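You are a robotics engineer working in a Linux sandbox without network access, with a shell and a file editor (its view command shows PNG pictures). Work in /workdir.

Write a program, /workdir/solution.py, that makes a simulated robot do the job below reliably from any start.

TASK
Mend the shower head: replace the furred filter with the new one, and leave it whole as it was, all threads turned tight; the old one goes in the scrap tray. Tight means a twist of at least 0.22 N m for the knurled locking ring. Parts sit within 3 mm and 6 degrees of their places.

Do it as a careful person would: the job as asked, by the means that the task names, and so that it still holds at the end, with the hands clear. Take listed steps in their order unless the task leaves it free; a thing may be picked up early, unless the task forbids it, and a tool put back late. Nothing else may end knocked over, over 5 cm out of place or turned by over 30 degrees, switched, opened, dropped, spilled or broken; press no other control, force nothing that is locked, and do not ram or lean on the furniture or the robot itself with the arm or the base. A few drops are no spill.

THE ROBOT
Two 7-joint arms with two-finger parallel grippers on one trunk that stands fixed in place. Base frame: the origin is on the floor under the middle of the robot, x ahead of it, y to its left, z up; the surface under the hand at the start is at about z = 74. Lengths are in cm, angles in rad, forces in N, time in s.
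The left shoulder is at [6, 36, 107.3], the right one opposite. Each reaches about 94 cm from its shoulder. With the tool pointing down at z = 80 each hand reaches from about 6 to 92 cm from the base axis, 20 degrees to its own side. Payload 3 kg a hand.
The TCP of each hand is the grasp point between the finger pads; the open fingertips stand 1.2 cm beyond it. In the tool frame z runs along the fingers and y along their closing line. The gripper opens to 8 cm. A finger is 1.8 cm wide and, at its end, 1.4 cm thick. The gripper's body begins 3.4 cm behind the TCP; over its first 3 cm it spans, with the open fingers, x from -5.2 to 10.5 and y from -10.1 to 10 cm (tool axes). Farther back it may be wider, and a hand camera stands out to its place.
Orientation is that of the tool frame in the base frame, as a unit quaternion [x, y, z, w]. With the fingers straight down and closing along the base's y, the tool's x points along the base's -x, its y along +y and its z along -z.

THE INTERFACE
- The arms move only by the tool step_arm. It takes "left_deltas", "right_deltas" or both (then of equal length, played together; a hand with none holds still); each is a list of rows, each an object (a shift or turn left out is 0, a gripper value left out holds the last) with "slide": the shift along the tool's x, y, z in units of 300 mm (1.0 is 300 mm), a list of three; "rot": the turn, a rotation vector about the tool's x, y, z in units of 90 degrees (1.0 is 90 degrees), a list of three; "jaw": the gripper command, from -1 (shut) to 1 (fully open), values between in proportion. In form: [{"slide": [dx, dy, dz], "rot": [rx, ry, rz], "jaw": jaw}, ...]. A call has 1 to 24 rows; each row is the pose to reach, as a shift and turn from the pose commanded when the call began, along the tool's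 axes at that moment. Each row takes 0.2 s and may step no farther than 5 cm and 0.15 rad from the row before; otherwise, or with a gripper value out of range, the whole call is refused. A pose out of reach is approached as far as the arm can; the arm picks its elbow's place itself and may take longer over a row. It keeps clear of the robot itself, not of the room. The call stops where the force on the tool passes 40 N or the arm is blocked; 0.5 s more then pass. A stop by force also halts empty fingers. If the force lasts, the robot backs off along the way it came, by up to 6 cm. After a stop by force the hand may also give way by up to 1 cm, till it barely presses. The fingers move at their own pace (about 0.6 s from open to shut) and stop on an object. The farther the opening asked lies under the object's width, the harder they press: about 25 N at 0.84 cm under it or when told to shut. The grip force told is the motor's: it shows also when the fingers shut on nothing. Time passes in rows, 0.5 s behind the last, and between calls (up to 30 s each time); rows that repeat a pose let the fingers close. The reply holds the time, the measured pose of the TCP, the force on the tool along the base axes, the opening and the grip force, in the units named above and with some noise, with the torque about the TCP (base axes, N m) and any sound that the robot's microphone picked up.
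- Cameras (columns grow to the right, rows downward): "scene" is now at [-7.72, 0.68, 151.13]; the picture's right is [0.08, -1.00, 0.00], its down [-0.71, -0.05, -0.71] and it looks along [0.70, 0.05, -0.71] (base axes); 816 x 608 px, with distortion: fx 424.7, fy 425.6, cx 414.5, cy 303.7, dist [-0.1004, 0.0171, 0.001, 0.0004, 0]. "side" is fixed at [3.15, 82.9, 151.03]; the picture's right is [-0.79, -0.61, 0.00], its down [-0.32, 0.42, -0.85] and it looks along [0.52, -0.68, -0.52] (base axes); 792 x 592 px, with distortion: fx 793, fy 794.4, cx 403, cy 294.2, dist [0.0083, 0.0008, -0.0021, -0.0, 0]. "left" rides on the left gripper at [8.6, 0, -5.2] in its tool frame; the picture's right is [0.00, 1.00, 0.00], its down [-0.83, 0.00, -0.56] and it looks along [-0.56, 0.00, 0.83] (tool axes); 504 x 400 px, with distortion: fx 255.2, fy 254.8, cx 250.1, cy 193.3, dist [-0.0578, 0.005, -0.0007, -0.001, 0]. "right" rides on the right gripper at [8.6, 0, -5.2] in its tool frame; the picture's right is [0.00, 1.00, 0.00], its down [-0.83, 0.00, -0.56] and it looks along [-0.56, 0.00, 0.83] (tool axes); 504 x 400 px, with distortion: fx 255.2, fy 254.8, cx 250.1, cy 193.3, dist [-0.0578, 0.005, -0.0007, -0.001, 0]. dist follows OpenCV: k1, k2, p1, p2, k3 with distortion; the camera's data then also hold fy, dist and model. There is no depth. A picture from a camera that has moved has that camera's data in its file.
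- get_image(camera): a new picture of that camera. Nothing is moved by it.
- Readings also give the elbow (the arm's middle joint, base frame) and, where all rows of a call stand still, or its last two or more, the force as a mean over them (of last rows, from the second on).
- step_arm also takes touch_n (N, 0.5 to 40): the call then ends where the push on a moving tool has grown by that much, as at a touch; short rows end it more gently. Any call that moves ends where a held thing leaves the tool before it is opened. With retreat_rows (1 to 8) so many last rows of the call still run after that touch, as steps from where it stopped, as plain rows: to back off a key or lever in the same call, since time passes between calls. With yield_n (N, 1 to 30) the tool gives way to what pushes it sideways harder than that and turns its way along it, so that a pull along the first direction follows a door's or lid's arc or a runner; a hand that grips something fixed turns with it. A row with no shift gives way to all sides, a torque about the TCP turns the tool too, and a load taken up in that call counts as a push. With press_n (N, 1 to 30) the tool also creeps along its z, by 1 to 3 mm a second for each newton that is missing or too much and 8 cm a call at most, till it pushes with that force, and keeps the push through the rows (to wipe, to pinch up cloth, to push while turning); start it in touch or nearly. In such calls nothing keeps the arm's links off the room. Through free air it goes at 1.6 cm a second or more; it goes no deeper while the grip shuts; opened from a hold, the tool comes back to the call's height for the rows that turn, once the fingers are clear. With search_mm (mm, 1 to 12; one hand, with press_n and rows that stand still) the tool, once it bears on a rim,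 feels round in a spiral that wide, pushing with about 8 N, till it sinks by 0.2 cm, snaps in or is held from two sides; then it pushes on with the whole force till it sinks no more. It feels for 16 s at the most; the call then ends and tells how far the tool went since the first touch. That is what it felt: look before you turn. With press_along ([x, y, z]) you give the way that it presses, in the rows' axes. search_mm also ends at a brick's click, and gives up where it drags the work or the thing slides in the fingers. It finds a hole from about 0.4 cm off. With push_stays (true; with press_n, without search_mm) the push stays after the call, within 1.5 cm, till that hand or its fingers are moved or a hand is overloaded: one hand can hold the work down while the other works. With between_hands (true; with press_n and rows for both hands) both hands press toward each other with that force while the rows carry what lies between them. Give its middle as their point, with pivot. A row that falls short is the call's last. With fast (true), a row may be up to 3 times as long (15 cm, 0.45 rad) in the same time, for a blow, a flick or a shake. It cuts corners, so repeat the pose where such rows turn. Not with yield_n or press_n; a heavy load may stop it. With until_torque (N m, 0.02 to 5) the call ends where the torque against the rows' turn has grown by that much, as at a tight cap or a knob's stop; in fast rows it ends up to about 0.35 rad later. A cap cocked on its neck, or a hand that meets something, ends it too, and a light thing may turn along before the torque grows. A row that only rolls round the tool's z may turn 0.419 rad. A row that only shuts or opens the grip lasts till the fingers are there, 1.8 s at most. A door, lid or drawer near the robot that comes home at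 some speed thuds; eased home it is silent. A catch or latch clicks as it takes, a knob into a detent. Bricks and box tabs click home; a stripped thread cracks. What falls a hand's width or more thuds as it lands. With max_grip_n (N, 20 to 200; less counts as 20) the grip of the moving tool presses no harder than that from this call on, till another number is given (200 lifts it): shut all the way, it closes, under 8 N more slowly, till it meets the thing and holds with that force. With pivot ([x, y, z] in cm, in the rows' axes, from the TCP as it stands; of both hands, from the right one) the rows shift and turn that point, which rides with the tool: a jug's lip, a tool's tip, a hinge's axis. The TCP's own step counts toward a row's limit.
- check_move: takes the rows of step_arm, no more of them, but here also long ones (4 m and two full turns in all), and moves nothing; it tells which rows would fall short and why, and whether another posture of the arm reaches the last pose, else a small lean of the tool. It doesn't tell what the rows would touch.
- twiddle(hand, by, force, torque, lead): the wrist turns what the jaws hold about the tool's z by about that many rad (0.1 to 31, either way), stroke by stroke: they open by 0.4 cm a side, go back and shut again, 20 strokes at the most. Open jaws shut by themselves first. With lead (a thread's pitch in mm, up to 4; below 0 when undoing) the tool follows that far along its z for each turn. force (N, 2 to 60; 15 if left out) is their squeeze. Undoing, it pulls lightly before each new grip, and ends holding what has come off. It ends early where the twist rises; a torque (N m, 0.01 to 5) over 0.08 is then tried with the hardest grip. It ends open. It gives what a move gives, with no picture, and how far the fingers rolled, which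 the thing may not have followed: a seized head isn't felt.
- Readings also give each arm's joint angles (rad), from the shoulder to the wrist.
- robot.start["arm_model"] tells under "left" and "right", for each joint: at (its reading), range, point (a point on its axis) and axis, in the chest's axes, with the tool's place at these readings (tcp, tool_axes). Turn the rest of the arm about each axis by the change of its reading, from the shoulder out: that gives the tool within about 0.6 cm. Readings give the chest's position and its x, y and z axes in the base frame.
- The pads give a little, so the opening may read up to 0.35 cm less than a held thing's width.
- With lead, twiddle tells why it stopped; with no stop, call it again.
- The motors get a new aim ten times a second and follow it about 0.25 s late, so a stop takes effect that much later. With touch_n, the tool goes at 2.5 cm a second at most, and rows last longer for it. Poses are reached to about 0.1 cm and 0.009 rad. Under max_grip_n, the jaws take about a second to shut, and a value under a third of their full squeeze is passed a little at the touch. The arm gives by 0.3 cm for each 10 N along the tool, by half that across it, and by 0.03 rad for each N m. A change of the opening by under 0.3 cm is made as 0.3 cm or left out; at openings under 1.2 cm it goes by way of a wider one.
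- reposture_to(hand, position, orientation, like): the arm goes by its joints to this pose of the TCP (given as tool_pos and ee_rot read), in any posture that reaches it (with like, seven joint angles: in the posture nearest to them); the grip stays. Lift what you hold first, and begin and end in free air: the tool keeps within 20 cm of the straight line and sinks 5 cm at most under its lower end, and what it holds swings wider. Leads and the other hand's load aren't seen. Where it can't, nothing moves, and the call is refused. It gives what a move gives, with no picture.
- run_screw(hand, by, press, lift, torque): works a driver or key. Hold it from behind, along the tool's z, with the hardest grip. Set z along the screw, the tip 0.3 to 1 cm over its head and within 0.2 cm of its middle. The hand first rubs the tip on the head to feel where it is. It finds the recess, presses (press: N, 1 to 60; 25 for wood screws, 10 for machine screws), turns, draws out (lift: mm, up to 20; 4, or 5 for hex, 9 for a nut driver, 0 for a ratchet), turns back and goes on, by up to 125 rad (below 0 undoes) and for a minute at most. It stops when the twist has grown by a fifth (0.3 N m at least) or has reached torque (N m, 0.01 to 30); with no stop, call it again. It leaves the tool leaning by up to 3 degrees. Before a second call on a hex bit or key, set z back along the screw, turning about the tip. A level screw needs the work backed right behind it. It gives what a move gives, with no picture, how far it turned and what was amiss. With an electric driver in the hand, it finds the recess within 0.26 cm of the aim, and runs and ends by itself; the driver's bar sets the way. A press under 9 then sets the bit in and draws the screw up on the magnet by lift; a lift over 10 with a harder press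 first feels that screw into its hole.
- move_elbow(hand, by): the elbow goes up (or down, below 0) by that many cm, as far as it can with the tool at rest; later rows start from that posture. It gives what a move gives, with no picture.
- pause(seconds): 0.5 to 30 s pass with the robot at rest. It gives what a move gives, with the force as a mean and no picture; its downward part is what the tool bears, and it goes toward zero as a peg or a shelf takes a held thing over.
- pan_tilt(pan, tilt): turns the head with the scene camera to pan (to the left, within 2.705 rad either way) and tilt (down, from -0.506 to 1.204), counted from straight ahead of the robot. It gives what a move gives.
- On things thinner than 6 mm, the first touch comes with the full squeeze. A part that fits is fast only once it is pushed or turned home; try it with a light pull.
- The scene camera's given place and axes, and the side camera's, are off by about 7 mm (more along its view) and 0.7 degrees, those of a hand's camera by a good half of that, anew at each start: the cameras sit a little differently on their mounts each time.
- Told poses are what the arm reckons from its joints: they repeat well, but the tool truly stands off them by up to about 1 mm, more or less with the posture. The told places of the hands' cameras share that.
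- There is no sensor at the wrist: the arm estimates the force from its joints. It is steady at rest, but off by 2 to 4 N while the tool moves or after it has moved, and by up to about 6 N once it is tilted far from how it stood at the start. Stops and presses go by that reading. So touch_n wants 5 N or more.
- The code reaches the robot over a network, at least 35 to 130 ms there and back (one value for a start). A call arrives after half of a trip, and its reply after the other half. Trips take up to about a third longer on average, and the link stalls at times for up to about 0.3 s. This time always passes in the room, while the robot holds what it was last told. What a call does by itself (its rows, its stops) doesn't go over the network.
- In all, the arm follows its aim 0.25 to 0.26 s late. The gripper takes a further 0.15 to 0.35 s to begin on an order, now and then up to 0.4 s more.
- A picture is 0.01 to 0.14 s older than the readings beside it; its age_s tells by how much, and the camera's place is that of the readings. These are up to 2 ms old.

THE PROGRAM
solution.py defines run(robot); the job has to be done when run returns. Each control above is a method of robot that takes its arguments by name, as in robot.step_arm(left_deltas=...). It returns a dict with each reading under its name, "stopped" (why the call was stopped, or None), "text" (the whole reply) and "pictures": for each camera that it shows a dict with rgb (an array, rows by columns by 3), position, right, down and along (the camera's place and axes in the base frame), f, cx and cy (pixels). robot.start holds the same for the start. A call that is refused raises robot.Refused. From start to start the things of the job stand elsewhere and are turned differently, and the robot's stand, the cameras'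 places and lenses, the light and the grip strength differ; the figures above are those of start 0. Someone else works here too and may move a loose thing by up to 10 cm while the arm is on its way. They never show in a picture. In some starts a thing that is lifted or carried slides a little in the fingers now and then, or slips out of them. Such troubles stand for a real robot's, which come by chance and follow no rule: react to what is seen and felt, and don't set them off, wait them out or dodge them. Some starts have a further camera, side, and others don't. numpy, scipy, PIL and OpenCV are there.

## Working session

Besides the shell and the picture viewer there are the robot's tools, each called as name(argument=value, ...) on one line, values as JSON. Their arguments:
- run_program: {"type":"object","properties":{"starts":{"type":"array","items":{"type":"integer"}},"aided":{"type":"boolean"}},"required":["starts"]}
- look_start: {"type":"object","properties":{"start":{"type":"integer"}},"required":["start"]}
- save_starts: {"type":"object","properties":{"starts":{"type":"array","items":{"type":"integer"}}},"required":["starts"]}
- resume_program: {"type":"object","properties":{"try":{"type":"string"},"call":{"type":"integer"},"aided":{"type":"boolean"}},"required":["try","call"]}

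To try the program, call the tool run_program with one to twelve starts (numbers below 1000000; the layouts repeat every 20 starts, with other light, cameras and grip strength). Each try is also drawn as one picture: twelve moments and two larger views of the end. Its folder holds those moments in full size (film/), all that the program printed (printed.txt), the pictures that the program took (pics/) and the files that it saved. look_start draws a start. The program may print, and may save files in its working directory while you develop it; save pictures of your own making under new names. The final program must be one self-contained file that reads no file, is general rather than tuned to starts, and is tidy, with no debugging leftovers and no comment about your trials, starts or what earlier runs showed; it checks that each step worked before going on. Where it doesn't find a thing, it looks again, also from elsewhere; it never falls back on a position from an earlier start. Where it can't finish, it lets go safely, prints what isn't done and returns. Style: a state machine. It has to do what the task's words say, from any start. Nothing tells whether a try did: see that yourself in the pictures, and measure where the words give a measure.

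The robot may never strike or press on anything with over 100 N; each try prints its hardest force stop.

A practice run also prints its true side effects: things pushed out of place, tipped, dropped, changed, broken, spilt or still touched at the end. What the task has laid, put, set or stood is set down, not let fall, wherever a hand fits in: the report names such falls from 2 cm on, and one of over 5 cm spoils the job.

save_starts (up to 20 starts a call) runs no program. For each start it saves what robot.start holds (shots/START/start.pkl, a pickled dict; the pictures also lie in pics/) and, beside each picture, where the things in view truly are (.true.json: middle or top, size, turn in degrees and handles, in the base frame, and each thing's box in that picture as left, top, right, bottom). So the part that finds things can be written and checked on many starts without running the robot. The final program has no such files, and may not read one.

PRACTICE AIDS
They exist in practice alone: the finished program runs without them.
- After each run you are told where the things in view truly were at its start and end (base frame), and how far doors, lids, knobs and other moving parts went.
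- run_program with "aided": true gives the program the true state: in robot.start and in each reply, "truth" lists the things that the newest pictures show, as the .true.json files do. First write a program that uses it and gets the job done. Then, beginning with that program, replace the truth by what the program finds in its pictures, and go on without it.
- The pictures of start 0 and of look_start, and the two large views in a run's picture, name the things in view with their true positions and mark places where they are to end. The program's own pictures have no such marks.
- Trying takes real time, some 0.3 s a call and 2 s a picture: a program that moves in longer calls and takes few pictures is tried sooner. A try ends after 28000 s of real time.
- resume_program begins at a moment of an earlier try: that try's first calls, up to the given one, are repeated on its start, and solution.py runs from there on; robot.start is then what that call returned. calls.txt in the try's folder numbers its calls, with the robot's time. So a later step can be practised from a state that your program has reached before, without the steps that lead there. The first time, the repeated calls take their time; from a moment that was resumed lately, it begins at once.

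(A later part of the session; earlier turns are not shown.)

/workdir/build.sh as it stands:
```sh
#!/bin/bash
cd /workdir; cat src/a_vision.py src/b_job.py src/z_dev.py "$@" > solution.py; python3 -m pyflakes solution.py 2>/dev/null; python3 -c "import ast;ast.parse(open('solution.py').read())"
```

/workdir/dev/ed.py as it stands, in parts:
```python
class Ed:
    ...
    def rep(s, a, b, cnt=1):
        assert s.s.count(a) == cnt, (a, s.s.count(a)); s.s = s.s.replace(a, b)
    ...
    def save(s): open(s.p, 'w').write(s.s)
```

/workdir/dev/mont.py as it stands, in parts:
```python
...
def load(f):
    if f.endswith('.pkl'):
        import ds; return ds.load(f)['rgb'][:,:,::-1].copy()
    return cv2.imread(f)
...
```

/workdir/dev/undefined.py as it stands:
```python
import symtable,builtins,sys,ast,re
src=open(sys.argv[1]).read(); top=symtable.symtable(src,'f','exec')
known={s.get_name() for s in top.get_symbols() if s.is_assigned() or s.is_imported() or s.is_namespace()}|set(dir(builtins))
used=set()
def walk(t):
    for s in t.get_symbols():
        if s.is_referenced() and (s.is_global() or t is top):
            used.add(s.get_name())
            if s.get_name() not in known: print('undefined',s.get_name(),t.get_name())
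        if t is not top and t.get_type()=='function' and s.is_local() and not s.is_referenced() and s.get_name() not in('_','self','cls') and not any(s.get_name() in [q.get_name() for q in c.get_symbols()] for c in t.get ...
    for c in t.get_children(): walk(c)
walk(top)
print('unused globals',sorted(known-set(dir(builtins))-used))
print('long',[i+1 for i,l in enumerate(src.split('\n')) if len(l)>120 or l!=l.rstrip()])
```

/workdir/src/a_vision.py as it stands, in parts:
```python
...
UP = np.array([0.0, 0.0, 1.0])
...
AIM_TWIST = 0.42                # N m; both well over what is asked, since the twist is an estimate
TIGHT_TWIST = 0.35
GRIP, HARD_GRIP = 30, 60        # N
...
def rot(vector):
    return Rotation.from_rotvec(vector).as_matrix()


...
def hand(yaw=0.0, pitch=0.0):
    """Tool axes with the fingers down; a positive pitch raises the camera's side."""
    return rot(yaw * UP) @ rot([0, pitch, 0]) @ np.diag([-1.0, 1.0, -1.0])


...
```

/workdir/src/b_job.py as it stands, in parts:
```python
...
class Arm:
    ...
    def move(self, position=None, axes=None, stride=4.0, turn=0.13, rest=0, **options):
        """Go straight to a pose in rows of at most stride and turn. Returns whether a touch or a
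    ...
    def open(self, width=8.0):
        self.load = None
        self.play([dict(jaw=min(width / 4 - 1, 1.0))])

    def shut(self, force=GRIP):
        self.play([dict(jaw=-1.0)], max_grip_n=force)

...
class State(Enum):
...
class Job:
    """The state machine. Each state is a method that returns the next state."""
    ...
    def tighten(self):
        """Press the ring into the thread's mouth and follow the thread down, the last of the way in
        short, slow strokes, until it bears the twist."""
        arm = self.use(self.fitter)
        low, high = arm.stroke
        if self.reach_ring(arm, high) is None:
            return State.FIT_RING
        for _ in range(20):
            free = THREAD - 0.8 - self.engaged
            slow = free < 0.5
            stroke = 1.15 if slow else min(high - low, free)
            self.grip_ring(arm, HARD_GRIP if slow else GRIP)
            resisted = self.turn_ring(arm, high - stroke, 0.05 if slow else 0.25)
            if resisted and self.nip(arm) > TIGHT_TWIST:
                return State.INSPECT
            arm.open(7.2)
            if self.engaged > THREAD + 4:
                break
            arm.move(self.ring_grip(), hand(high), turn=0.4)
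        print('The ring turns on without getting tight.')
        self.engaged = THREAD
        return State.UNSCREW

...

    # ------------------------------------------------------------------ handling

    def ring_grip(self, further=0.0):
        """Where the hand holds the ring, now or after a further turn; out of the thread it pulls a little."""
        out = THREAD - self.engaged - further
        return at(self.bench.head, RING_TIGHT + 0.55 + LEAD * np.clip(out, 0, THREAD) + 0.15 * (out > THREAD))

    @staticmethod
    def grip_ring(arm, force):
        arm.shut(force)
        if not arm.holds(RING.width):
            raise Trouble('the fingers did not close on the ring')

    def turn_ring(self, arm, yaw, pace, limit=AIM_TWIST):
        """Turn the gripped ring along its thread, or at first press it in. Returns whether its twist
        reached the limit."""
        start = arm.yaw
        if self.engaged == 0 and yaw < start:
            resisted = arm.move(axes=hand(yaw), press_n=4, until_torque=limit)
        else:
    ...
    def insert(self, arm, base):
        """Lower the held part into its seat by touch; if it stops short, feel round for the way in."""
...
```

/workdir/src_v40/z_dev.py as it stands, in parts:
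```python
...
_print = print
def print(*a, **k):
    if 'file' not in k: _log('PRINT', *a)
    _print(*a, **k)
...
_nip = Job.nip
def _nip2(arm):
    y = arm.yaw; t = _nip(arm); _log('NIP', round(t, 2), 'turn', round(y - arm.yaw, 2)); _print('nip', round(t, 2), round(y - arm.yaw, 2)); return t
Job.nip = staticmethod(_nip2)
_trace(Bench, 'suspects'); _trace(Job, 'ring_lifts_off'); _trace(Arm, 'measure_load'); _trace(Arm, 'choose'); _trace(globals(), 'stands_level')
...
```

run_program(starts=[18,20], aided=true)

```text
start 18: the program ran to its end; ended at 566 s after 399 calls; force stops 0; side effects: none; picture: runs/043_start18/film.png
truly, at the start (base frame, cm): shower head holder middle [77.8, 1.8, 75.8], turned -121.0 degrees; shower head body middle [77.8, 1.8, 79.2], turned -121.0 degrees; new filter middle [69.5, 24.3, 75.8], turned -106.0 degrees; spray face middle [77.8, 1.8, 83.7], turned -121.0 degrees; knurled locking ring middle [77.8, 1.8, 81.9], turned -121.0 degrees; scrap tray top [68.2, -17.2, 74.4], turned -88.0 degrees; spares tray middle [69.5, 24.3, 74.6], turned -106.0 degrees; scrap tray middle [68.2, -17.2, 75.2], turned -88.0 degrees
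truly, at the end (base frame, cm): shower head holder middle [78.0, -5.3, 75.8], turned -125.0 degrees; shower head body middle [78.0, -5.3, 79.2], turned -128.0 degrees; new filter middle [78.1, -5.3, 83.4], turned -88.0 degrees; spray face middle [78.1, -5.3, 83.7], turned -133.0 degrees; knurled locking ring middle [78.0, -5.3, 81.9], turned -146.0 degrees; furred filter middle [67.8, -17.8, 75.8], turned -114.0 degrees; scrap tray top [67.9, -17.7, 74.4], turned -89.0 degrees; spares tray middle [69.5, 24.3, 74.6], turned -106.0 degrees; guest towel middle [74.4, -53.5, 76.4], its own corners [[62.7, -49.6, 74.7], [64.3, -59.9, 74.7], [85.0, -59.9, 76.5], [86.9, -47.6, 78.9]], 26% lying open; laundry tub middle [74.5, -53.7, 77.2], turned -90.0 degrees
nip 0.27 0.08
nip 0.63 0.34
The shower head is mended.
t 566.0 real 575

start 20: the program ran to its end; ended at 598 s after 388 calls; force stops 0; side effects: none; picture: runs/043_start20/film.png
truly, at the start (base frame, cm): shower head holder middle [71.9, 5.7, 75.8], turned -125.0 degrees; shower head body middle [71.9, 5.7, 79.2], turned -125.0 degrees; new filter middle [71.1, 28.1, 75.8], turned -105.0 degrees; spray face middle [71.9, 5.7, 83.7], turned -125.0 degrees; knurled locking ring middle [71.9, 5.7, 81.9], turned -125.0 degrees; scrap tray top [80.6, -22.8, 74.4], turned -83.0 degrees; scrap tray middle [80.6, -22.8, 75.2], turned -83.0 degrees; spares tray middle [71.1, 28.1, 74.6], turned -105.0 degrees; shower head leaflet middle [92.5, 9.7, 87.3], turned -89.0 degrees
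truly, at the end (base frame, cm): shower head holder middle [77.7, -5.1, 75.8], turned -124.0 degrees; shower head body middle [77.7, -5.1, 79.2], turned -127.0 degrees; new filter middle [77.8, -5.1, 83.4], turned -116.0 degrees; spray face middle [77.8, -5.1, 83.7], turned -124.0 degrees; knurled locking ring middle [77.7, -5.1, 81.9], turned -146.0 degrees; furred filter middle [80.5, -22.7, 75.8], turned -129.0 degrees; scrap tray top [80.6, -22.8, 74.4], turned -83.0 degrees; spares tray middle [71.1, 28.1, 74.6], turned -105.0 degrees; guest towel middle [74.4, -53.5, 76.4], its own corners [[62.7, -49.6, 74.7], [64.3, -59.9, 74.7], [85.0, -59.9, 76.5], [86.9, -47.6, 78.9]], 26% lying open; laundry tub middle [74.5, -53.7, 77.2], turned -90.0 degrees
nip 0.61 0.1
The shower head is mended.
t 598.1 real 600
```

```bash
cd /workdir && ls runs | tail -4 && for r in 043_start18 042_start8; do echo "== $r"; grep -n "FITTER\|until_torque\|NIP" runs/$r/log.txt | tail -9 | cut -c1-200; done; ls runs/043_start18 | grep -v pkl; tail -45 runs/043_start18/calls.txt | cut -c1-160; cat dev/undo.py
```

```text
042_start43
042_start8
043_start18
043_start20
== 043_start18
411: 483.8 #346    . right {'until_torque': 0.42} [78.14, -5.17, 82.56] F [0.2, -3.9, 1.6] M [-0.11, -0.19, 0.08] w 5.7 27.6 
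413: 491.7 #350    . right {'until_torque': 0.42} [78.11, -5.17, 82.49] F [1.5, -4.4, 1.3] M [-0.01, -0.06, 0.07] w 5.7 27.5 
415: 500.4 #354    . right {'until_torque': 0.42} [78.08, -5.18, 82.4] F [-0.7, -5.1, 1.0] M [-0.01, -0.16, -0.01] w 5.76 27.9 
417: 508.5 #358    . right {'until_torque': 0.42} [78.1, -5.23, 82.29] F [1.7, -3.6, -0.2] M [-0.14, 0.1, 0.03] w 5.76 28.1 
419: 514.8 #362    . right {'until_torque': 0.42} [78.1, -4.91, 82.2] F [1.5, -1.5, 0.4] M [0.11, -0.44, 0.1] w 5.76 27.6 
421: 522.0 #366    . right {'until_torque': 0.42} [78.13, -4.95, 82.22] F [-0.1, 0.3, -0.1] M [-0.05, -0.05, -0.17] w 5.73 27.7 stopped in row 14 (right hand): the torque grew by the amount asked; the
422: 528.7 #371    NIP 0.27 turn 0.08
424: 533.4 #375    . right {'until_torque': 0.42} [77.98, -5.04, 82.54] F [-2.4, -0.2, -0.6] M [0.21, -0.23, 0.08] w 5.73 27.7 stopped in row 3 (right hand): the torque grew by the amount asked; the c
425: 550.8 #390    NIP 0.63 turn 0.34
== 042_start8
306: 362.9 #228    . right {'until_torque': 0.42} [56.91, -13.34, 82.62] F [-0.6, -4.5, 1.2] M [-0.16, 0.25, 0.04] w 5.6 29.1 
308: 372.5 #232    . right {'until_torque': 0.42} [56.9, -13.36, 82.53] F [-1.2, -2.7, 0.4] M [-0.18, 0.06, 0.08] w 5.63 28.9 
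310: 379.9 #236    . right {'until_torque': 0.42} [56.92, -13.36, 82.46] F [-2.6, -5.2, 2.1] M [-0.13, 0.21, 0.04] w 5.65 30.0 
312: 387.9 #240    . right {'until_torque': 0.42} [56.88, -13.34, 82.4] F [-0.7, -5.5, 1.9] M [-0.34, 0.2, 0.12] w 5.68 30.8 
314: 394.4 #244    . right {'until_torque': 0.42} [57.0, -13.15, 82.31] F [2.8, 0.0, 0.9] M [-0.29, -0.21, 0.08] w 5.74 30.8 
316: 400.5 #248    . right {'until_torque': 0.42} [56.92, -13.09, 82.37] F [-1.5, 1.8, 0.3] M [-0.15, 0.06, -0.04] w 5.74 31.3 stopped in row 8 (right hand): the torque grew by the amount asked; the c
317: 418.6 #262    NIP 0.24 turn 0.33
319: 423.5 #266    . right {'until_torque': 0.42} [56.86, -13.21, 82.49] F [-0.2, 1.1, -0.3] M [-0.05, 0.04, 0.15] w 5.57 30.2 stopped in row 4 (right hand): the torque grew by the amount asked; the c
320: 429.3 #271    NIP 0.76 turn 0.1
calls.txt
film
film.png
log.txt
pics
printed.txt
solution.py
355 500.4 s step_arm
356 502.0 s step_arm
357 503.9 s step_arm
358 505.6 s step_arm
359 508.5 s step_arm
360 510.1 s step_arm
361 512.0 s step_arm
362 513.7 s step_arm
363 514.8 s step_arm
364 515.8 s step_arm
365 516.7 s step_arm
366 518.5 s step_arm
367 522.0 s step_arm
368 523.2 s step_arm
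369 524.4 s step_arm
370 525.5 s step_arm
371 526.7 s step_arm
372 528.7 s step_arm
373 529.5 s step_arm
374 530.4 s step_arm
375 532.4 s step_arm
376 533.4 s step_arm
377 534.5 s step_arm
378 535.7 s step_arm
379 536.9 s step_arm
380 538.0 s step_arm
381 539.2 s step_arm
382 540.3 s step_arm
383 541.5 s step_arm
384 542.7 s step_arm
385 543.8 s step_arm
386 545.0 s step_arm
387 546.1 s step_arm
388 547.3 s step_arm
389 548.5 s step_arm
390 549.6 s step_arm
391 550.8 s step_arm
392 551.7 s step_arm
393 552.9 s step_arm
394 555.7 s step_arm
395 555.7 s get_image
396 559.5 s step_arm
397 559.6 s get_image
398 561.9 s step_arm
399 566.0 s step_arm
def AFTER(job, robot):
    arm = job.left
    if job.reach_ring(arm, 0.0) is None: return
    arm.shut(60)
    p = arm.position.copy(); y = arm.yaw; out = [robot.pause(seconds=0.5)['left_moment'][2]]
    for k in range(36):
        y += 0.012
        r = robot.step_arm(left_deltas=[arm.row(p, hand(y))] * 2); arm.read(r)
        arm.position, arm.axes = p, hand(y)
        out.append(r['left_moment'][2])
    _log('UNDO', out); _print('undo peak', round(np.median(out) - min(out), 2))
```

```bash
cd /workdir && python3 - <<'E'
import sys; sys.path.insert(0,'dev')
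from ed import Ed
e=Ed('src/b_job.py')
e.rep("""        short, slow strokes, until it bears the twist.\"\"\"""","""        short, slow strokes, until it bears the twist in two grips running.\"\"\"""")
e.rep("            if resisted and self.nip(arm) > TIGHT_TWIST:\n","            if resisted and all(self.nip(arm) > TIGHT_TWIST for _ in range(2)):\n")
e.rep("""    @staticmethod
    def nip(arm):
        \"\"\"Turn the gripped ring on in small steps, since the twist reads well only at rest, and
        let go. Returns the twist that it bore.\"\"\"
""","""    def nip(self, arm):
        \"\"\"Grip the ring, turn it on in small steps, since the twist reads well only at rest, and
        let go. Returns the twist that it bore.\"\"\"
        self.grip_ring(arm, HARD_GRIP)
""")
e.save()
e=Ed('src/z_dev.py')
e.rep("def _nip2(arm):\n    y = arm.yaw; t = _nip(arm)","def _nip2(job, arm):\n    y = arm.yaw; t = _nip(job, arm)")
e.rep("Job.nip = staticmethod(_nip2)","Job.nip = _nip2")
e.save()
E
./build.sh dev/undo.py && sed -n '/def tighten/,/def inspect/p;/def nip/,/def take/p' src/b_job.py
```

```text
    def tighten(self):
        """Press the ring into the thread's mouth and follow the thread down, the last of the way in
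        short, slow strokes, until it bears the twist in two grips running."""
        arm = self.use(self.fitter)
        low, high = arm.stroke
        if self.reach_ring(arm, high) is None:
            return State.FIT_RING
        for _ in range(20):
            free = THREAD - 0.8 - self.engaged
            slow = free < 0.5
            stroke = 1.15 if slow else min(high - low, free)
            self.grip_ring(arm, HARD_GRIP if slow else GRIP)
            resisted = self.turn_ring(arm, high - stroke, 0.05 if slow else 0.25)
            if resisted and all(self.nip(arm) > TIGHT_TWIST for _ in range(2)):
                return State.INSPECT
            arm.open(7.2)
            if self.engaged > THREAD + 4:
                break
            arm.move(self.ring_grip(), hand(high), turn=0.4)
        print('The ring turns on without getting tight.')
        self.engaged = THREAD
        return State.UNSCREW

    def inspect(self):
    def nip(self, arm):
        """Grip the ring, turn it on in small steps, since the twist reads well only at rest, and
        let go. Returns the twist that it bore."""
        self.grip_ring(arm, HARD_GRIP)
        slack, borne = arm.twist, 0
        for _ in range(14):
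            arm.move(axes=rot(-0.025 * UP) @ arm.axes, rest=2)
            borne += arm.twist - slack > AIM_TWIST
            if borne == 3:
                break
        loaded = arm.twist
        arm.open(7.2)
        return loaded - arm.twist

    def take(self, arm, part, pose):
```

run_program(starts=[56,63,38,12], aided=true)

```text
start 56: the program ran to its end; ended at 477 s after 308 calls; force stops 0; side effects: shower ring is still touched; picture: runs/044_start56/film.png
truly, at the start (base frame, cm): shower head holder middle [58.2, -6.3, 75.8], turned -19.0 degrees; shower head body middle [58.2, -6.3, 79.2], turned -19.0 degrees; new filter middle [63.0, 27.4, 75.8], turned -82.0 degrees; spray face middle [58.2, -6.3, 83.7], turned -19.0 degrees; knurled locking ring middle [58.2, -6.3, 81.9], turned -19.0 degrees; scrap tray top [57.8, -25.1, 74.4], turned -117.0 degrees; spares tray middle [63.0, 27.4, 74.6], turned -82.0 degrees; scrap tray middle [57.8, -25.1, 75.2], turned -117.0 degrees; guest towel middle [64.4, -53.5, 76.4], its own corners [[52.7, -49.5, 74.7], [54.3, -59.9, 74.7], [75.1, -59.9, 76.5], [76.9, -47.5, 78.9]], 26% lying open; laundry tub middle [64.5, -53.7, 77.2], turned -90.0 degrees
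truly, at the end (base frame, cm): shower head holder middle [58.2, -6.3, 75.8], turned -19.0 degrees; shower head body middle [58.2, -6.3, 79.2], turned -16.0 degrees; new filter middle [58.2, -6.2, 83.4], turned -81.0 degrees; spray face middle [58.2, -6.2, 83.7], turned -15.0 degrees; knurled locking ring middle [58.2, -6.3, 81.9], turned 11.0 degrees; furred filter middle [57.6, -25.2, 75.8], turned -18.0 degrees; scrap tray top [57.8, -25.1, 74.4], turned -117.0 degrees; scrap tray middle [57.8, -25.1, 75.2], turned -117.0 degrees; shower head leaflet middle [88.9, -10.5, 87.3], turned -93.0 degrees; spares tray middle [63.0, 27.4, 74.6], turned -82.0 degrees; guest towel middle [64.4, -53.5, 76.4], its own corners [[52.7, -49.5, 74.7], [54.3, -59.9, 74.7], [75.1, -59.9, 76.5], [76.9, -47.5, 78.9]], 26% lying open; laundry tub middle [64.5, -53.7, 77.2], turned -90.0 degrees
nip 0.56 0.1
nip 0.67 0.3
The shower head is mended.
undo peak 0.31
t 438.9 real 603

start 63: the program ran to its end; ended at 445 s after 300 calls; force stops 0; side effects: shower ring is still touched; picture: runs/044_start63/film.png
truly, at the start (base frame, cm): shower head holder middle [63.7, -4.2, 75.8], turned -97.0 degrees; shower head body middle [63.7, -4.2, 79.2], turned -97.0 degrees; new filter middle [62.6, 16.6, 75.8], turned -74.0 degrees; spray face middle [63.7, -4.2, 83.7], turned -97.0 degrees; knurled locking ring middle [63.7, -4.2, 81.9], turned -97.0 degrees; scrap tray top [68.0, -33.5, 74.4], turned -73.0 degrees; spares tray middle [62.6, 16.6, 74.6], turned -74.0 degrees; scrap tray middle [68.0, -33.5, 75.2], turned -73.0 degrees; guest towel middle [69.4, -58.5, 76.4], its own corners [[57.7, -54.5, 74.7], [59.3, -64.9, 74.7], [80.0, -64.9, 76.5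], [81.9, -52.6, 78.9]], 26% lying open; laundry tub middle [69.5, -58.7, 77.2], turned -90.0 degrees; shower head leaflet middle [90.8, -0.9, 87.3], turned -83.0 degrees
truly, at the end (base frame, cm): shower head holder middle [63.6, -4.3, 75.8], turned -96.0 degrees; shower head body middle [63.6, -4.3, 79.2], turned -93.0 degrees; new filter middle [63.6, -4.4, 83.4], turned -71.0 degrees; spray face middle [63.6, -4.4, 83.7], turned -93.0 degrees; knurled locking ring middle [63.7, -4.3, 81.9], turned -51.0 degrees; furred filter middle [68.2, -33.4, 75.8], turned -97.0 degrees; scrap tray top [68.0, -33.5, 74.4], turned -73.0 degrees; spares tray middle [62.6, 16.6, 74.6], turned -74.0 degrees; shower head leaflet middle [90.8, -0.9, 87.3], turned -83.0 degrees; scrap tray middle [68.0, -33.5, 75.2], turned -73.0 degrees; guest towel middle [69.4, -58.5, 76.4], its own corners [[57.7, -54.5, 74.7], [59.3, -64.9, 74.7], [80.0, -64.9, 76.5], [81.9, -52.6, 78.9]], 26% lying open; laundry tub middle [69.5, -58.7, 77.2], turned -90.0 degrees
nip 0.46 0.1
nip 0.81 0.1
The shower head is mended.
undo peak 0.72
t 409.0 real 544

start 38: the program ran to its end; ended at 500 s after 339 calls; force stops 0; side effects: shower ring is still touched; picture: runs/044_start38/film.png
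truly, at the start (base frame, cm): shower head holder middle [77.8, 1.8, 75.8], turned -121.0 degrees; shower head body middle [77.8, 1.8, 79.2], turned -121.0 degrees; new filter middle [69.5, 24.4, 75.8], turned -106.0 degrees; spray face middle [77.8, 1.8, 83.7], turned -121.0 degrees; knurled locking ring middle [77.8, 1.8, 81.9], turned -121.0 degrees; scrap tray top [68.2, -17.1, 74.4], turned -88.0 degrees; spares tray middle [69.5, 24.4, 74.6], turned -106.0 degrees; scrap tray middle [68.2, -17.1, 75.2], turned -88.0 degrees
truly, at the end (base frame, cm): shower head holder middle [77.8, 1.9, 75.8], turned -121.0 degrees; shower head body middle [77.8, 1.9, 79.2], turned -118.0 degrees; new filter middle [77.8, 1.9, 83.4], turned -100.0 degrees; spray face middle [77.8, 1.9, 83.7], turned -115.0 degrees; knurled locking ring middle [77.8, 1.9, 81.9], turned -81.0 degrees; furred filter middle [68.2, -17.3, 75.8], turned -122.0 degrees; scrap tray top [68.2, -17.1, 74.4], turned -88.0 degrees; shower head leaflet middle [97.7, -8.7, 87.3], turned -86.0 degrees; scrap tray middle [68.2, -17.1, 75.2], turned -88.0 degrees; spares tray middle [69.5, 24.4, 74.6], turned -106.0 degrees; guest towel middle [74.4, -53.5, 76.4], its own corners [[62.7, -49.5, 74.7], [64.3, -59.9, 74.7], [85.1, -59.9, 76.5], [86.9, -47.5, 78.9]], 26% lying open; laundry tub middle [74.5, -53.7, 77.2], turned -90.0 degrees
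nip 0.66 0.1
nip 0.14 0.35
nip 0.64 0.1
nip 0.48 0.13
The shower head is mended.
undo peak 0.49
t 463.9 real 644

start 12: the program ran to its end; ended at 509 s after 312 calls; force stops 0; side effects: shower ring is still touched; picture: runs/044_start12/film.png
truly, at the start (base frame, cm): shower head holder middle [61.1, 12.4, 75.8], turned -84.0 degrees; shower head body middle [61.1, 12.4, 79.2], turned -84.0 degrees; new filter middle [58.9, 31.9, 75.8], turned -80.0 degrees; spray face middle [61.1, 12.4, 83.7], turned -84.0 degrees; knurled locking ring middle [61.1, 12.4, 81.9], turned -84.0 degrees; scrap tray top [62.9, -19.6, 74.4], turned -109.0 degrees; spares tray middle [58.9, 31.9, 74.6], turned -80.0 degrees; scrap tray middle [62.9, -19.6, 75.2], turned -109.0 degrees; shower head leaflet middle [86.4, -1.8, 87.3], turned -80.0 degrees
truly, at the end (base frame, cm): shower head holder middle [61.1, 12.4, 75.8], turned -84.0 degrees; shower head body middle [61.1, 12.4, 79.2], turned -81.0 degrees; new filter middle [61.1, 12.4, 83.4], turned -83.0 degrees; spray face middle [61.1, 12.5, 83.7], turned -73.0 degrees; knurled locking ring middle [61.1, 12.4, 81.9], turned -50.0 degrees; furred filter middle [62.9, -19.7, 75.8], turned -77.0 degrees; scrap tray top [62.9, -19.6, 74.4], turned -109.0 degrees; spares tray middle [58.9, 31.9, 74.6], turned -80.0 degrees; shower head leaflet middle [86.4, -1.8, 87.3], turned -80.0 degrees; scrap tray middle [62.9, -19.6, 75.2], turned -109.0 degrees; guest towel middle [64.4, -48.5, 76.4], its own corners [[52.7, -44.5, 74.7], [54.3, -54.9, 74.7], [75.1, -54.9, 76.5], [76.9, -42.5, 78.9]], 26% lying open; laundry tub middle [64.5, -48.7, 77.2], turned -90.0 degrees
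nip 0.51 0.1
nip 0.65 0.32
The shower head is mended.
undo peak 0.22
t 472.3 real 661
```

```bash
cd /workdir && for r in 044_start56 044_start38 044_start12 044_start63; do echo "== $r"; grep "until_torque\|NIP\|max_grip_n': 60" runs/$r/log.txt | tail -11 | cut -c1-165; grep UNDO runs/$r/log.txt; done; grep -h UNDO runs/037*/log.txt | cut -c1-330; python3 - <<'E'
import pickle,glob
f=sorted(glob.glob('runs/044_start38/[0-9]*.pkl'))[-1]
d=pickle.load(open(f,'rb'))
for t in d['truth']:
    if 'ring' in t['name'] or 'body' in t['name']: print(t)
E
```

```text
== 044_start56
 359.8 #221    . left {'until_torque': 0.42} [58.23, -6.2, 82.57] F [0.8, 3.9, 1.2] M [0.22, -0.17, -0.1] w 5.57 28.4 
 367.6 #225    . left {'until_torque': 0.42} [58.15, -6.3, 82.52] F [2.3, 0.7, 3.3] M [0.04, 0.08, -0.15] w 5.63 28.6 
 375.2 #229    . left {'until_torque': 0.42} [58.19, -6.29, 82.43] F [1.3, 1.7, 0.8] M [0.12, -0.05, -0.05] w 5.69 28.8 
 381.5 #233    . left {'until_torque': 0.42} [58.12, -6.32, 82.38] F [-0.1, 0.6, 1.0] M [0.09, 0.06, -0.12] w 5.74 28.7 
 385.6 #236    . left {'max_grip_n': 60} [58.13, -6.34, 82.37] F [0.2, 0.3, 0.1] M [-0.12, -0.01, -0.01] w 5.74 29.0 
 389.5 #237    . left {'until_torque': 0.42} [58.12, -6.29, 82.34] F [-0.6, 0.0, 1.1] M [0.02, -0.03, -0.05] w 5.74 28.6 stopped in row 16 (left hand): the torque gr
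 390.3 #238    . left {'max_grip_n': 60} [58.12, -6.29, 82.34] F [-0.8, -0.3, 1.2] M [0.02, -0.05, -0.07] w 5.74 29.0 
 396.2 #243    NIP 0.56 turn 0.1
 398.3 #244    . left {'max_grip_n': 60} [58.13, -6.26, 82.32] F [0.6, 0.9, 1.3] M [-0.09, 0.12, -0.06] w 5.74 29.0 
 414.2 #257    NIP 0.67 turn 0.3
 438.9 #271  . left {'max_grip_n': 60} [58.12, -6.21, 82.42] F [-1.1, 0.6, 2.5] M [-0.05, -0.06, 0.0] w 5.74 29.1 
 438.9 #271  UNDO [0.0, 0.0, 0.01, 0.03, 0.09, 0.09, 0.08, 0.06, 0.07, -0.04, -0.2, -0.33, -0.42, -0.43, -0.45, -0.49, -0.46, -0.51, -0.51, -0.43, -0.46, -0.43, -0.36, -0.28, -0.31, -0.39, -0.43, -0.25, -0.27, -0.13, -0.17, -0.14, -0.11, -0.1, -0.08, -0.1, 0.01]
== 044_start38
 391.9 #250    . left {'max_grip_n': 60} [77.83, 1.86, 82.51] F [0.4, 0.1, 0.0] M [-0.06, -0.11, -0.19] w 5.63 22.4 
 398.2 #255    NIP 0.66 turn 0.1
 399.9 #256    . left {'max_grip_n': 60} [77.85, 1.84, 82.51] F [1.2, 0.0, 0.7] M [0.1, -0.11, -0.06] w 5.69 21.4 
 417.5 #271    NIP 0.14 turn 0.35
 421.6 #274    . left {'max_grip_n': 60} [77.87, 1.91, 82.49] F [0.0, -0.4, -1.2] M [0.19, -0.2, 0.0] w 5.73 21.3 
 423.7 #275    . left {'until_torque': 0.42} [77.87, 1.88, 82.51] F [1.4, -0.3, -0.4] M [0.08, -0.08, -0.07] w 5.63 19.3 stopped in row 6 (left hand): the torque gre
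 424.5 #276    . left {'max_grip_n': 60} [77.85, 1.86, 82.51] F [1.3, 0.0, -0.2] M [0.1, -0.06, -0.07] w 5.61 19.3 
 430.4 #281    NIP 0.64 turn 0.1
 432.1 #282    . left {'max_grip_n': 60} [77.9, 1.87, 82.52] F [-0.6, -0.3, 0.0] M [0.09, -0.1, -0.09] w 5.69 21.6 
 439.2 #288    NIP 0.48 turn 0.13
 463.9 #302  . left {'max_grip_n': 60} [77.83, 1.89, 82.45] F [0.6, -0.1, -0.8] M [0.01, 0.05, 0.05] w 5.69 22.0 
 463.9 #302  UNDO [0.05, 0.0, -0.01, -0.03, 0.0, 0.05, 0.03, -0.01, -0.04, -0.08, -0.06, -0.28, -0.27, -0.28, -0.25, -0.19, -0.14, -0.12, -0.17, -0.27, -0.2, -0.16, -0.17, -0.24, -0.54, -0.63, -0.69, -0.65, -0.66, -0.52, -0.42, -0.37, -0.26, -0.26, -0.23, -0.2, -0.22]
== 044_start12
 392.6 #224    . left {'until_torque': 0.42} [61.1, 12.52, 82.52] F [5.0, 2.5, -1.9] M [0.31, -0.62, 0.07] w 5.57 26.6 
 400.9 #228    . left {'until_torque': 0.42} [61.08, 12.44, 82.49] F [3.7, 1.5, -0.3] M [0.36, -0.36, 0.06] w 5.57 27.0 
 408.8 #232    . left {'until_torque': 0.42} [61.02, 12.42, 82.42] F [3.8, 1.8, 0.3] M [-0.02, -0.36, 0.03] w 5.64 26.7 
 415.3 #236    . left {'until_torque': 0.42} [60.89, 12.35, 82.35] F [3.4, 0.3, -2.5] M [-0.09, -0.11, 0.1] w 5.69 26.9 
 419.2 #239    . left {'max_grip_n': 60} [60.89, 12.31, 82.35] F [2.5, -0.2, 0.6] M [0.11, -0.19, 0.11] w 5.72 27.2 
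 423.1 #240    . left {'until_torque': 0.42} [60.86, 12.32, 82.34] F [-1.6, 1.2, 0.4] M [-0.29, -0.04, -0.02] w 5.74 27.2 stopped in row 17 (left hand): the torque g
 423.9 #241    . left {'max_grip_n': 60} [60.87, 12.33, 82.34] F [-2.0, 0.5, 0.1] M [-0.28, -0.03, -0.03] w 5.74 26.9 
 429.9 #246    NIP 0.51 turn 0.1
 431.6 #247    . left {'max_grip_n': 60} [60.93, 12.39, 82.34] F [0.6, -2.0, 0.2] M [0.29, -0.05, 0.17] w 5.75 26.8 
 448.4 #261    NIP 0.65 turn 0.32
 472.3 #275  . left {'max_grip_n': 60} [60.96, 12.4, 82.43] F [0.1, 1.8, 1.3] M [-0.23, -0.12, 0.04] w 5.74 26.9 
 472.3 #275  UNDO [0.03, 0.03, 0.08, 0.05, 0.02, 0.04, 0.04, 0.03, 0.04, 0.05, 0.03, -0.27, -0.38, -0.48, -0.46, -0.49, -0.48, -0.47, -0.44, -0.4, -0.33, -0.34, -0.31, -0.34, -0.33, -0.34, -0.31, -0.26, -0.27, -0.3, -0.27, -0.19, -0.14, -0.12, -0.17, -0.14, -0.04]
== 044_start63
 341.0 #221    . left {'until_torque': 0.42} [63.71, -4.31, 82.59] F [-0.2, -1.0, 1.7] M [-0.36, 0.04, 0.04] w 5.75 28.0 
 348.5 #225    . left {'until_torque': 0.42} [63.66, -4.3, 82.49] F [-0.9, -1.2, 1.6] M [-0.34, 0.42, 0.02] w 5.75 28.0 
 356.5 #229    . left {'until_torque': 0.42} [63.67, -4.25, 82.41] F [-3.5, 0.7, 3.7] M [-0.13, 0.15, 0.1] w 5.72 27.7 
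 361.9 #233    . left {'until_torque': 0.42} [63.81, -4.24, 82.38] F [1.0, 1.0, 1.8] M [-0.35, 0.02, -0.05] w 5.67 27.3 
 365.6 #236    . left {'max_grip_n': 60} [63.79, -4.2, 82.39] F [0.8, 0.0, 0.5] M [-0.1, 0.05, -0.15] w 5.64 35.9 
 371.5 #237    . left {'until_torque': 0.42} [63.76, -4.23, 82.36] F [0.6, 0.9, 0.8] M [-0.14, -0.01, -0.04] w 5.56 34.1 stopped in row 15 (left hand): the torque gr
 372.2 #238    . left {'max_grip_n': 60} [63.76, -4.23, 82.36] F [0.7, 1.0, 0.8] M [-0.14, -0.01, -0.02] w 5.56 33.6 
 378.0 #243    NIP 0.46 turn 0.1
 379.8 #244    . left {'max_grip_n': 60} [63.75, -4.23, 82.36] F [0.8, 1.2, 1.9] M [-0.32, 0.07, -0.04] w 5.59 35.6 
 385.6 #249    NIP 0.81 turn 0.1
 409.0 #263  . left {'max_grip_n': 60} [63.84, -4.29, 82.49] F [0.9, 0.9, 2.9] M [-0.22, 0.04, 0.09] w 5.67 36.0 
 409.0 #263  UNDO [0.09, 0.11, 0.12, 0.14, 0.05, 0.05, 0.15, -0.05, 0.06, 0.01, 0.01, 0.08, -0.08, 0.25, 0.14, -0.07, -0.07, -0.14, -0.29, -0.4, -0.59, -0.66, -0.66, -0.8, -0.76, -0.47, -0.44, -0.38, -0.27, -0.2, -0.15, -0.13, -0.2, -0.14, -0.06, -0.15, -0.07]
 424.9 #257  UNDO [-0.06, -0.09, -0.03, -0.07, -0.05, -0.02, 0.03, 0.04, 0.08, 0.07, -0.22, -0.4, -0.6, -0.66, -0.62, -0.52, -0.42, -0.37, -0.3, -0.24, -0.15, -0.15, -0.14, -0.06, -0.04, -0.08, -0.07, -0.1, -0.07, -0.05, -0.04, -0.07, -0.04, -0.02, -0.06, -0.06, -0.09]
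 448.9 #285  UNDO [-0.02, -0.05, 0.03, -0.06, -0.09, -0.17, 0.07, -0.04, -0.03, -0.16, -0.3, -0.34, -0.4, -0.52, -0.56, -0.49, -0.57, -0.38, -0.36, -0.31, -0.29, -0.29, 0.07, 0.06, -0.16, -0.26, -0.12, -0.25, -0.17, -0.39, -0.49, -0.59, -0.56, -0.36, -0.38, -0.31, -0.16]
 443.0 #272  UNDO [-0.1, -0.12, -0.15, -0.09, -0.11, -0.06, -0.23, -0.43, -0.69, -0.72, -0.65, -0.55, -0.46, -0.29, -0.26, -0.26, -0.17, -0.18, -0.13, -0.09, -0.18, -0.08, -0.08, -0.06, -0.03, -0.01, -0.08, -0.04, -0.06, -0.03, -0.02, 0.01, -0.02, -0.05, 0.01, -0.01, 0.02]
 425.0 #259  UNDO [-0.11, -0.09, -0.07, -0.16, -0.11, -0.19, -0.46, -0.6, -0.55, -0.49, -0.41, -0.23, -0.12, -0.21, -0.17, -0.14, -0.11, -0.16, -0.11, -0.04, -0.19, -0.14, -0.23, -0.14, -0.21, -0.19, -0.14, -0.13, -0.09, -0.08, -0.04, -0.12, -0.06, -0.11, -0.17, -0.23, -0.18]
{'name': 'shower head body', 'centre': [77.8, 1.8, 79.2], 'size': [4.9, 4.9, 6.8], 'yaw': -125.0, 'tilt': 0, 'foot_top_z': [75.8, 82.6]}
{'name': 'knurled locking ring', 'centre': [77.8, 1.8, 81.9], 'size': [5.8, 5.8, 1.7], 'yaw': -98.0, 'tilt': 0, 'foot_top_z': [81.1, 82.8]}
```

```bash
cd /workdir && sed -n 236,246p runs/044_start12/calls.txt; grep -n "until_torque\|NIP" runs/044_start38/log.txt | tail -8 | cut -c1-60; cat > dev/niplog.py <<'E'
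def run(robot):
    job = Job(robot); arm = job.left
    def angles():
        T = {t['name']: t for t in robot.get_image(camera='left').get('truth') or [] if 'centre' in t}
        return ' '.join(f"{n[-6:]} {T[n]['yaw']:.0f}" for n in ('knurled locking ring', 'shower head body', 'shower head holder') if n in T)
    def say(tag): _print(tag, f'hand {np.degrees(arm.yaw):.1f} M {arm.twist:.2f}', angles())
    say('begin')
    arm.move(axes=hand(arm.yaw - 1.15), turn=0.05, until_torque=0.42); say('stop')
    for n in range(3):
        arm.shut(60); say('grip')
        slack, borne = arm.twist, 0
        for k in range(14):
            arm.move(axes=rot(-0.025 * UP) @ arm.axes, rest=2); say(' step')
            borne += arm.twist - slack > AIM_TWIST
            if borne == 3: break
        arm.open(7.2); say('open')
E
./build.sh dev/niplog.py
```

```text
236 415.3 s step_arm
237 416.5 s step_arm
238 417.5 s step_arm
239 419.2 s step_arm
240 423.1 s step_arm
241 423.9 s step_arm
242 425.1 s step_arm
243 426.3 s step_arm
244 427.5 s step_arm
245 428.7 s step_arm
246 429.9 s step_arm
297: 377.0 #241    . left {'until_torque': 0.42} [77.87, 1.9
299: 383.4 #245    . left {'until_torque': 0.42} [77.83, 1.8
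301: 391.1 #249    . left {'until_torque': 0.42} [77.83, 1.8
303: 398.2 #255    NIP 0.66 turn 0.1
305: 417.5 #271    NIP 0.14 turn 0.35
307: 423.7 #275    . left {'until_torque': 0.42} [77.87, 1.8
309: 430.4 #281    NIP 0.64 turn 0.1
311: 439.2 #288    NIP 0.48 turn 0.13
```

resume_program(try="044_start12", call=239, aided=true)

```text
start 12: the program ran to its end; ended at 461 s after 59 calls; force stops 0; side effects: none; picture: runs/045_start12/film.png
truly, at the start (base frame, cm): shower head holder middle [61.1, 12.4, 75.8], turned -84.0 degrees; shower head body middle [61.1, 12.4, 79.2], turned -84.0 degrees; new filter middle [58.9, 31.9, 75.8], turned -80.0 degrees; spray face middle [61.1, 12.4, 83.7], turned -84.0 degrees; knurled locking ring middle [61.1, 12.4, 81.9], turned -84.0 degrees; scrap tray top [62.9, -19.6, 74.4], turned -109.0 degrees; spares tray middle [58.9, 31.9, 74.6], turned -80.0 degrees; scrap tray middle [62.9, -19.6, 75.2], turned -109.0 degrees; shower head leaflet middle [86.4, -1.8, 87.3], turned -80.0 degrees
truly, at the end (base frame, cm): shower head holder middle [61.2, 12.3, 75.8], turned -87.0 degrees; shower head body middle [61.2, 12.3, 79.2], turned -89.0 degrees; new filter middle [61.2, 12.3, 83.4], turned -91.0 degrees; spray face middle [61.1, 12.4, 83.7], turned -82.0 degrees; knurled locking ring middle [61.2, 12.3, 81.9], turned -60.0 degrees; furred filter middle [62.9, -19.7, 75.8], turned -77.0 degrees; scrap tray top [62.9, -19.6, 74.4], turned -109.0 degrees; spares tray middle [58.9, 31.9, 74.6], turned -80.0 degrees; shower head leaflet middle [86.4, -1.8, 87.3], turned -80.0 degrees; scrap tray middle [62.9, -19.6, 75.2], turned -109.0 degrees; guest towel middle [64.4, -48.5,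 76.4], its own corners [[52.7, -44.5, 74.7], [54.3, -54.9, 74.7], [75.1, -54.9, 76.5], [76.9, -42.5, 78.9]], 26% lying open; laundry tub middle [64.5, -48.7, 77.2], turned -90.0 degrees
begin hand 49.0 M 0.11 g ring -17 d body -86 holder -84
stop hand 9.5 M -0.04 g ring -56 d body -87 holder -84
grip hand 9.6 M -0.05 g ring -55 d body -87 holder -84
 step hand 8.6 M 0.21 g ring -56 d body -88 holder -84
 step hand 7.9 M 0.61 g ring -57 d body -89 holder -84
 step hand 6.5 M 0.70 g ring -58 d body -89 holder -84
 step hand 5.0 M 0.63 g ring -58 d body -89 holder -84
open hand 4.0 M 0.05 g ring -54 d body -84 holder -84
grip hand 4.0 M 0.07 g ring -54 d body -84 holder -84
 step hand 2.7 M 0.08 g ring -55 d body -86 holder -84
 step hand 0.9 M 0.06 g ring -57 d body -88 holder -84
 step hand 0.1 M 0.36 g ring -58 d body -88 holder -84
 step hand -1.3 M 0.50 g ring -58 d body -88 holder -84
 step hand -2.5 M 0.45 g ring -58 d body -88 holder -84
 step hand -3.8 M 0.43 g ring -58 d body -88 holder -84
 step hand -5.5 M 0.36 g ring -58 d body -88 holder -84
 step hand -7.1 M 0.34 g ring -58 d body -88 holder -84
 step hand -8.7 M 0.30 g ring -58 d body -88 holder -84
 step hand -9.6 M 0.41 g ring -58 d body -88 holder -84
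 step hand -11.4 M 0.40 g ring -58 d body -88 holder -84
 step hand -12.4 M 0.46 g ring -58 d body -88 holder -84
 step hand -13.6 M 0.70 g ring -58 d body -89 holder -85
 step hand -14.9 M 0.78 g ring -60 d body -89 holder -85
open hand -15.9 M 0.09 g ring -58 d body -88 holder -85
grip hand -15.9 M 0.12 g ring -58 d body -88 holder -85
 step hand -17.1 M 0.31 g ring -59 d body -89 holder -85
 step hand -17.8 M 0.74 g ring -60 d body -89 holder -85
 step hand -19.3 M 0.77 g ring -61 d body -91 holder -86
 step hand -20.7 M 0.80 g ring -62 d body -92 holder -87
open hand -21.7 M 0.09 g ring -60 d body -89 holder -87
```

```bash
cd /workdir && python3 - <<'E'
import sys; sys.path.insert(0,'dev')
from ed import Ed
e=Ed('src/b_job.py')
e.rep("""until it bears the twist in two grips running.\"\"\"""","""until it bears the twist.\"\"\"""")
e.rep("            if resisted and all(self.nip(arm) > TIGHT_TWIST for _ in range(2)):\n","            if resisted and self.nip(arm) > TIGHT_TWIST:\n")
e.rep("""    def nip(self, arm):
        \"\"\"Grip the ring, turn it on in small steps, since the twist reads well only at rest, and
        let go. Returns the twist that it bore.\"\"\"
        self.grip_ring(arm, HARD_GRIP)
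""","""    @staticmethod
    def nip(arm):
        \"\"\"Turn the gripped ring on in small steps, since the twist reads well only at rest, and
        let go. Returns the twist that it bore.\"\"\"
""")
e.rep("""            if resisted and self.nip(arm) > TIGHT_TWIST:
                return State.INSPECT
""","""            twist = self.nip(arm) if resisted else 0
            if twist > TIGHT_TWIST:
                print(f'The locking ring bears {twist:.2f} N m.')
                return State.INSPECT
""")
e.save()
E
cp src_v40/z_dev.py src/z_dev.py
cat src/a_vision.py src/b_job.py > solution.py && python3 dev/undefined.py solution.py | grep -v "unused local"; diff <(cat src_v40/a_vision.py src_v40/b_job.py) solution.py; grep -n "open(\|truth\|pickle" solution.py | grep -v "arm.open\|def open"; cp -r src src_v46; md5sum solution.py
```

```text
unused globals ['run']
long []
34c34
< STROKE = (-1.7, 0.85)           # the wrist's yaw at both ends of a stroke
---
> STROKE = (-1.7, 0.85)           # the left hand's yaw at both ends of a stroke
527a528
>         self.stroke = sorted(self.sign * yaw for yaw in STROKE)
635,638c636,640
<             self.read(self.robot.reposture_to(hand=self.side, position=list(self.home), orientation=[0, 1, 0, 0],
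<                                               like=list(self.first_joints)))
<             self.position, self.axes = self.tool, self.tool_axes
<         elif np.linalg.norm(self.position - self.home) > 1:
---
>             with suppress(self.robot.Refused):
>                 self.read(self.robot.reposture_to(hand=self.side, position=list(self.home), orientation=[0, 1, 0, 0],
>                                                   like=list(self.first_joints)))
>                 self.position, self.axes = self.tool, self.tool_axes
>         if np.linalg.norm(self.position - self.home) > 1:
851a854,855
>         self.fitter = None          # the arm that works at the head
>         self.scrapper = None        # the arm that serves the scrap tray
912a917,919
>         self.fitter, self.scrapper = (self.nearer_arm(bench.plates[plate].centre) for plate in (SPARES, SCRAP))
>         if apart(bench.head, self.fitter.shoulder) > REACH:
>             self.fitter = self.nearer_arm(bench.head)
918c925,926
<         arm, (low, high) = self.use(self.left), STROKE
---
>         arm = self.use(self.fitter)
>         low, high = arm.stroke
939,940c947,948
<         if self.left.load:
<             self.put_down(self.left)
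---
>         if self.fitter.load:
>             self.put_down(self.fitter)
950c958
<         arm, tray = self.right, self.bench.plates[SCRAP]
---
>         arm, tray = self.scrapper, self.bench.plates[SCRAP]
977c985,986
<         arm, (low, high) = self.use(self.left), STROKE
---
>         arm = self.use(self.fitter)
>         low, high = arm.stroke
986c995,997
<             if resisted and self.nip(arm) > TIGHT_TWIST:
---
>             twist = self.nip(arm) if resisted else 0
>             if twist > TIGHT_TWIST:
>                 print(f'The locking ring bears {twist:.2f} N m.')
997c1008
<         height = self.reach_ring(self.use(self.left), 0.0)
---
>         height = self.reach_ring(self.use(self.fitter), 0.0)
1003c1014,1020
<     # ------------------------------------------------------------------ looking
---
>     # ------------------------------------------------------------------ choosing an arm
> 
>     def other(self, arm):
>         return self.right if arm is self.left else self.left
> 
>     def nearer_arm(self, point):
>         return self.left if point[1] > 0 else self.right
1007c1024
<         (self.right if arm is self.left else self.left).go_home()
---
>         self.other(arm).go_home()
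1014c1031,1032
<         usual, other = (self.right, self.left) if part is OLD else (self.left, self.right)
---
>         usual = self.scrapper if part is OLD else self.fitter
>         other = self.other(usual)
1017a1036,1037
>     # ------------------------------------------------------------------ looking
> 
1251c1271
<         arm, pose = self.left, self.locate(part)
---
>         arm, pose = self.fitter, self.locate(part)
b08b381310effd2b8a7bc04f6947edda  solution.py
```

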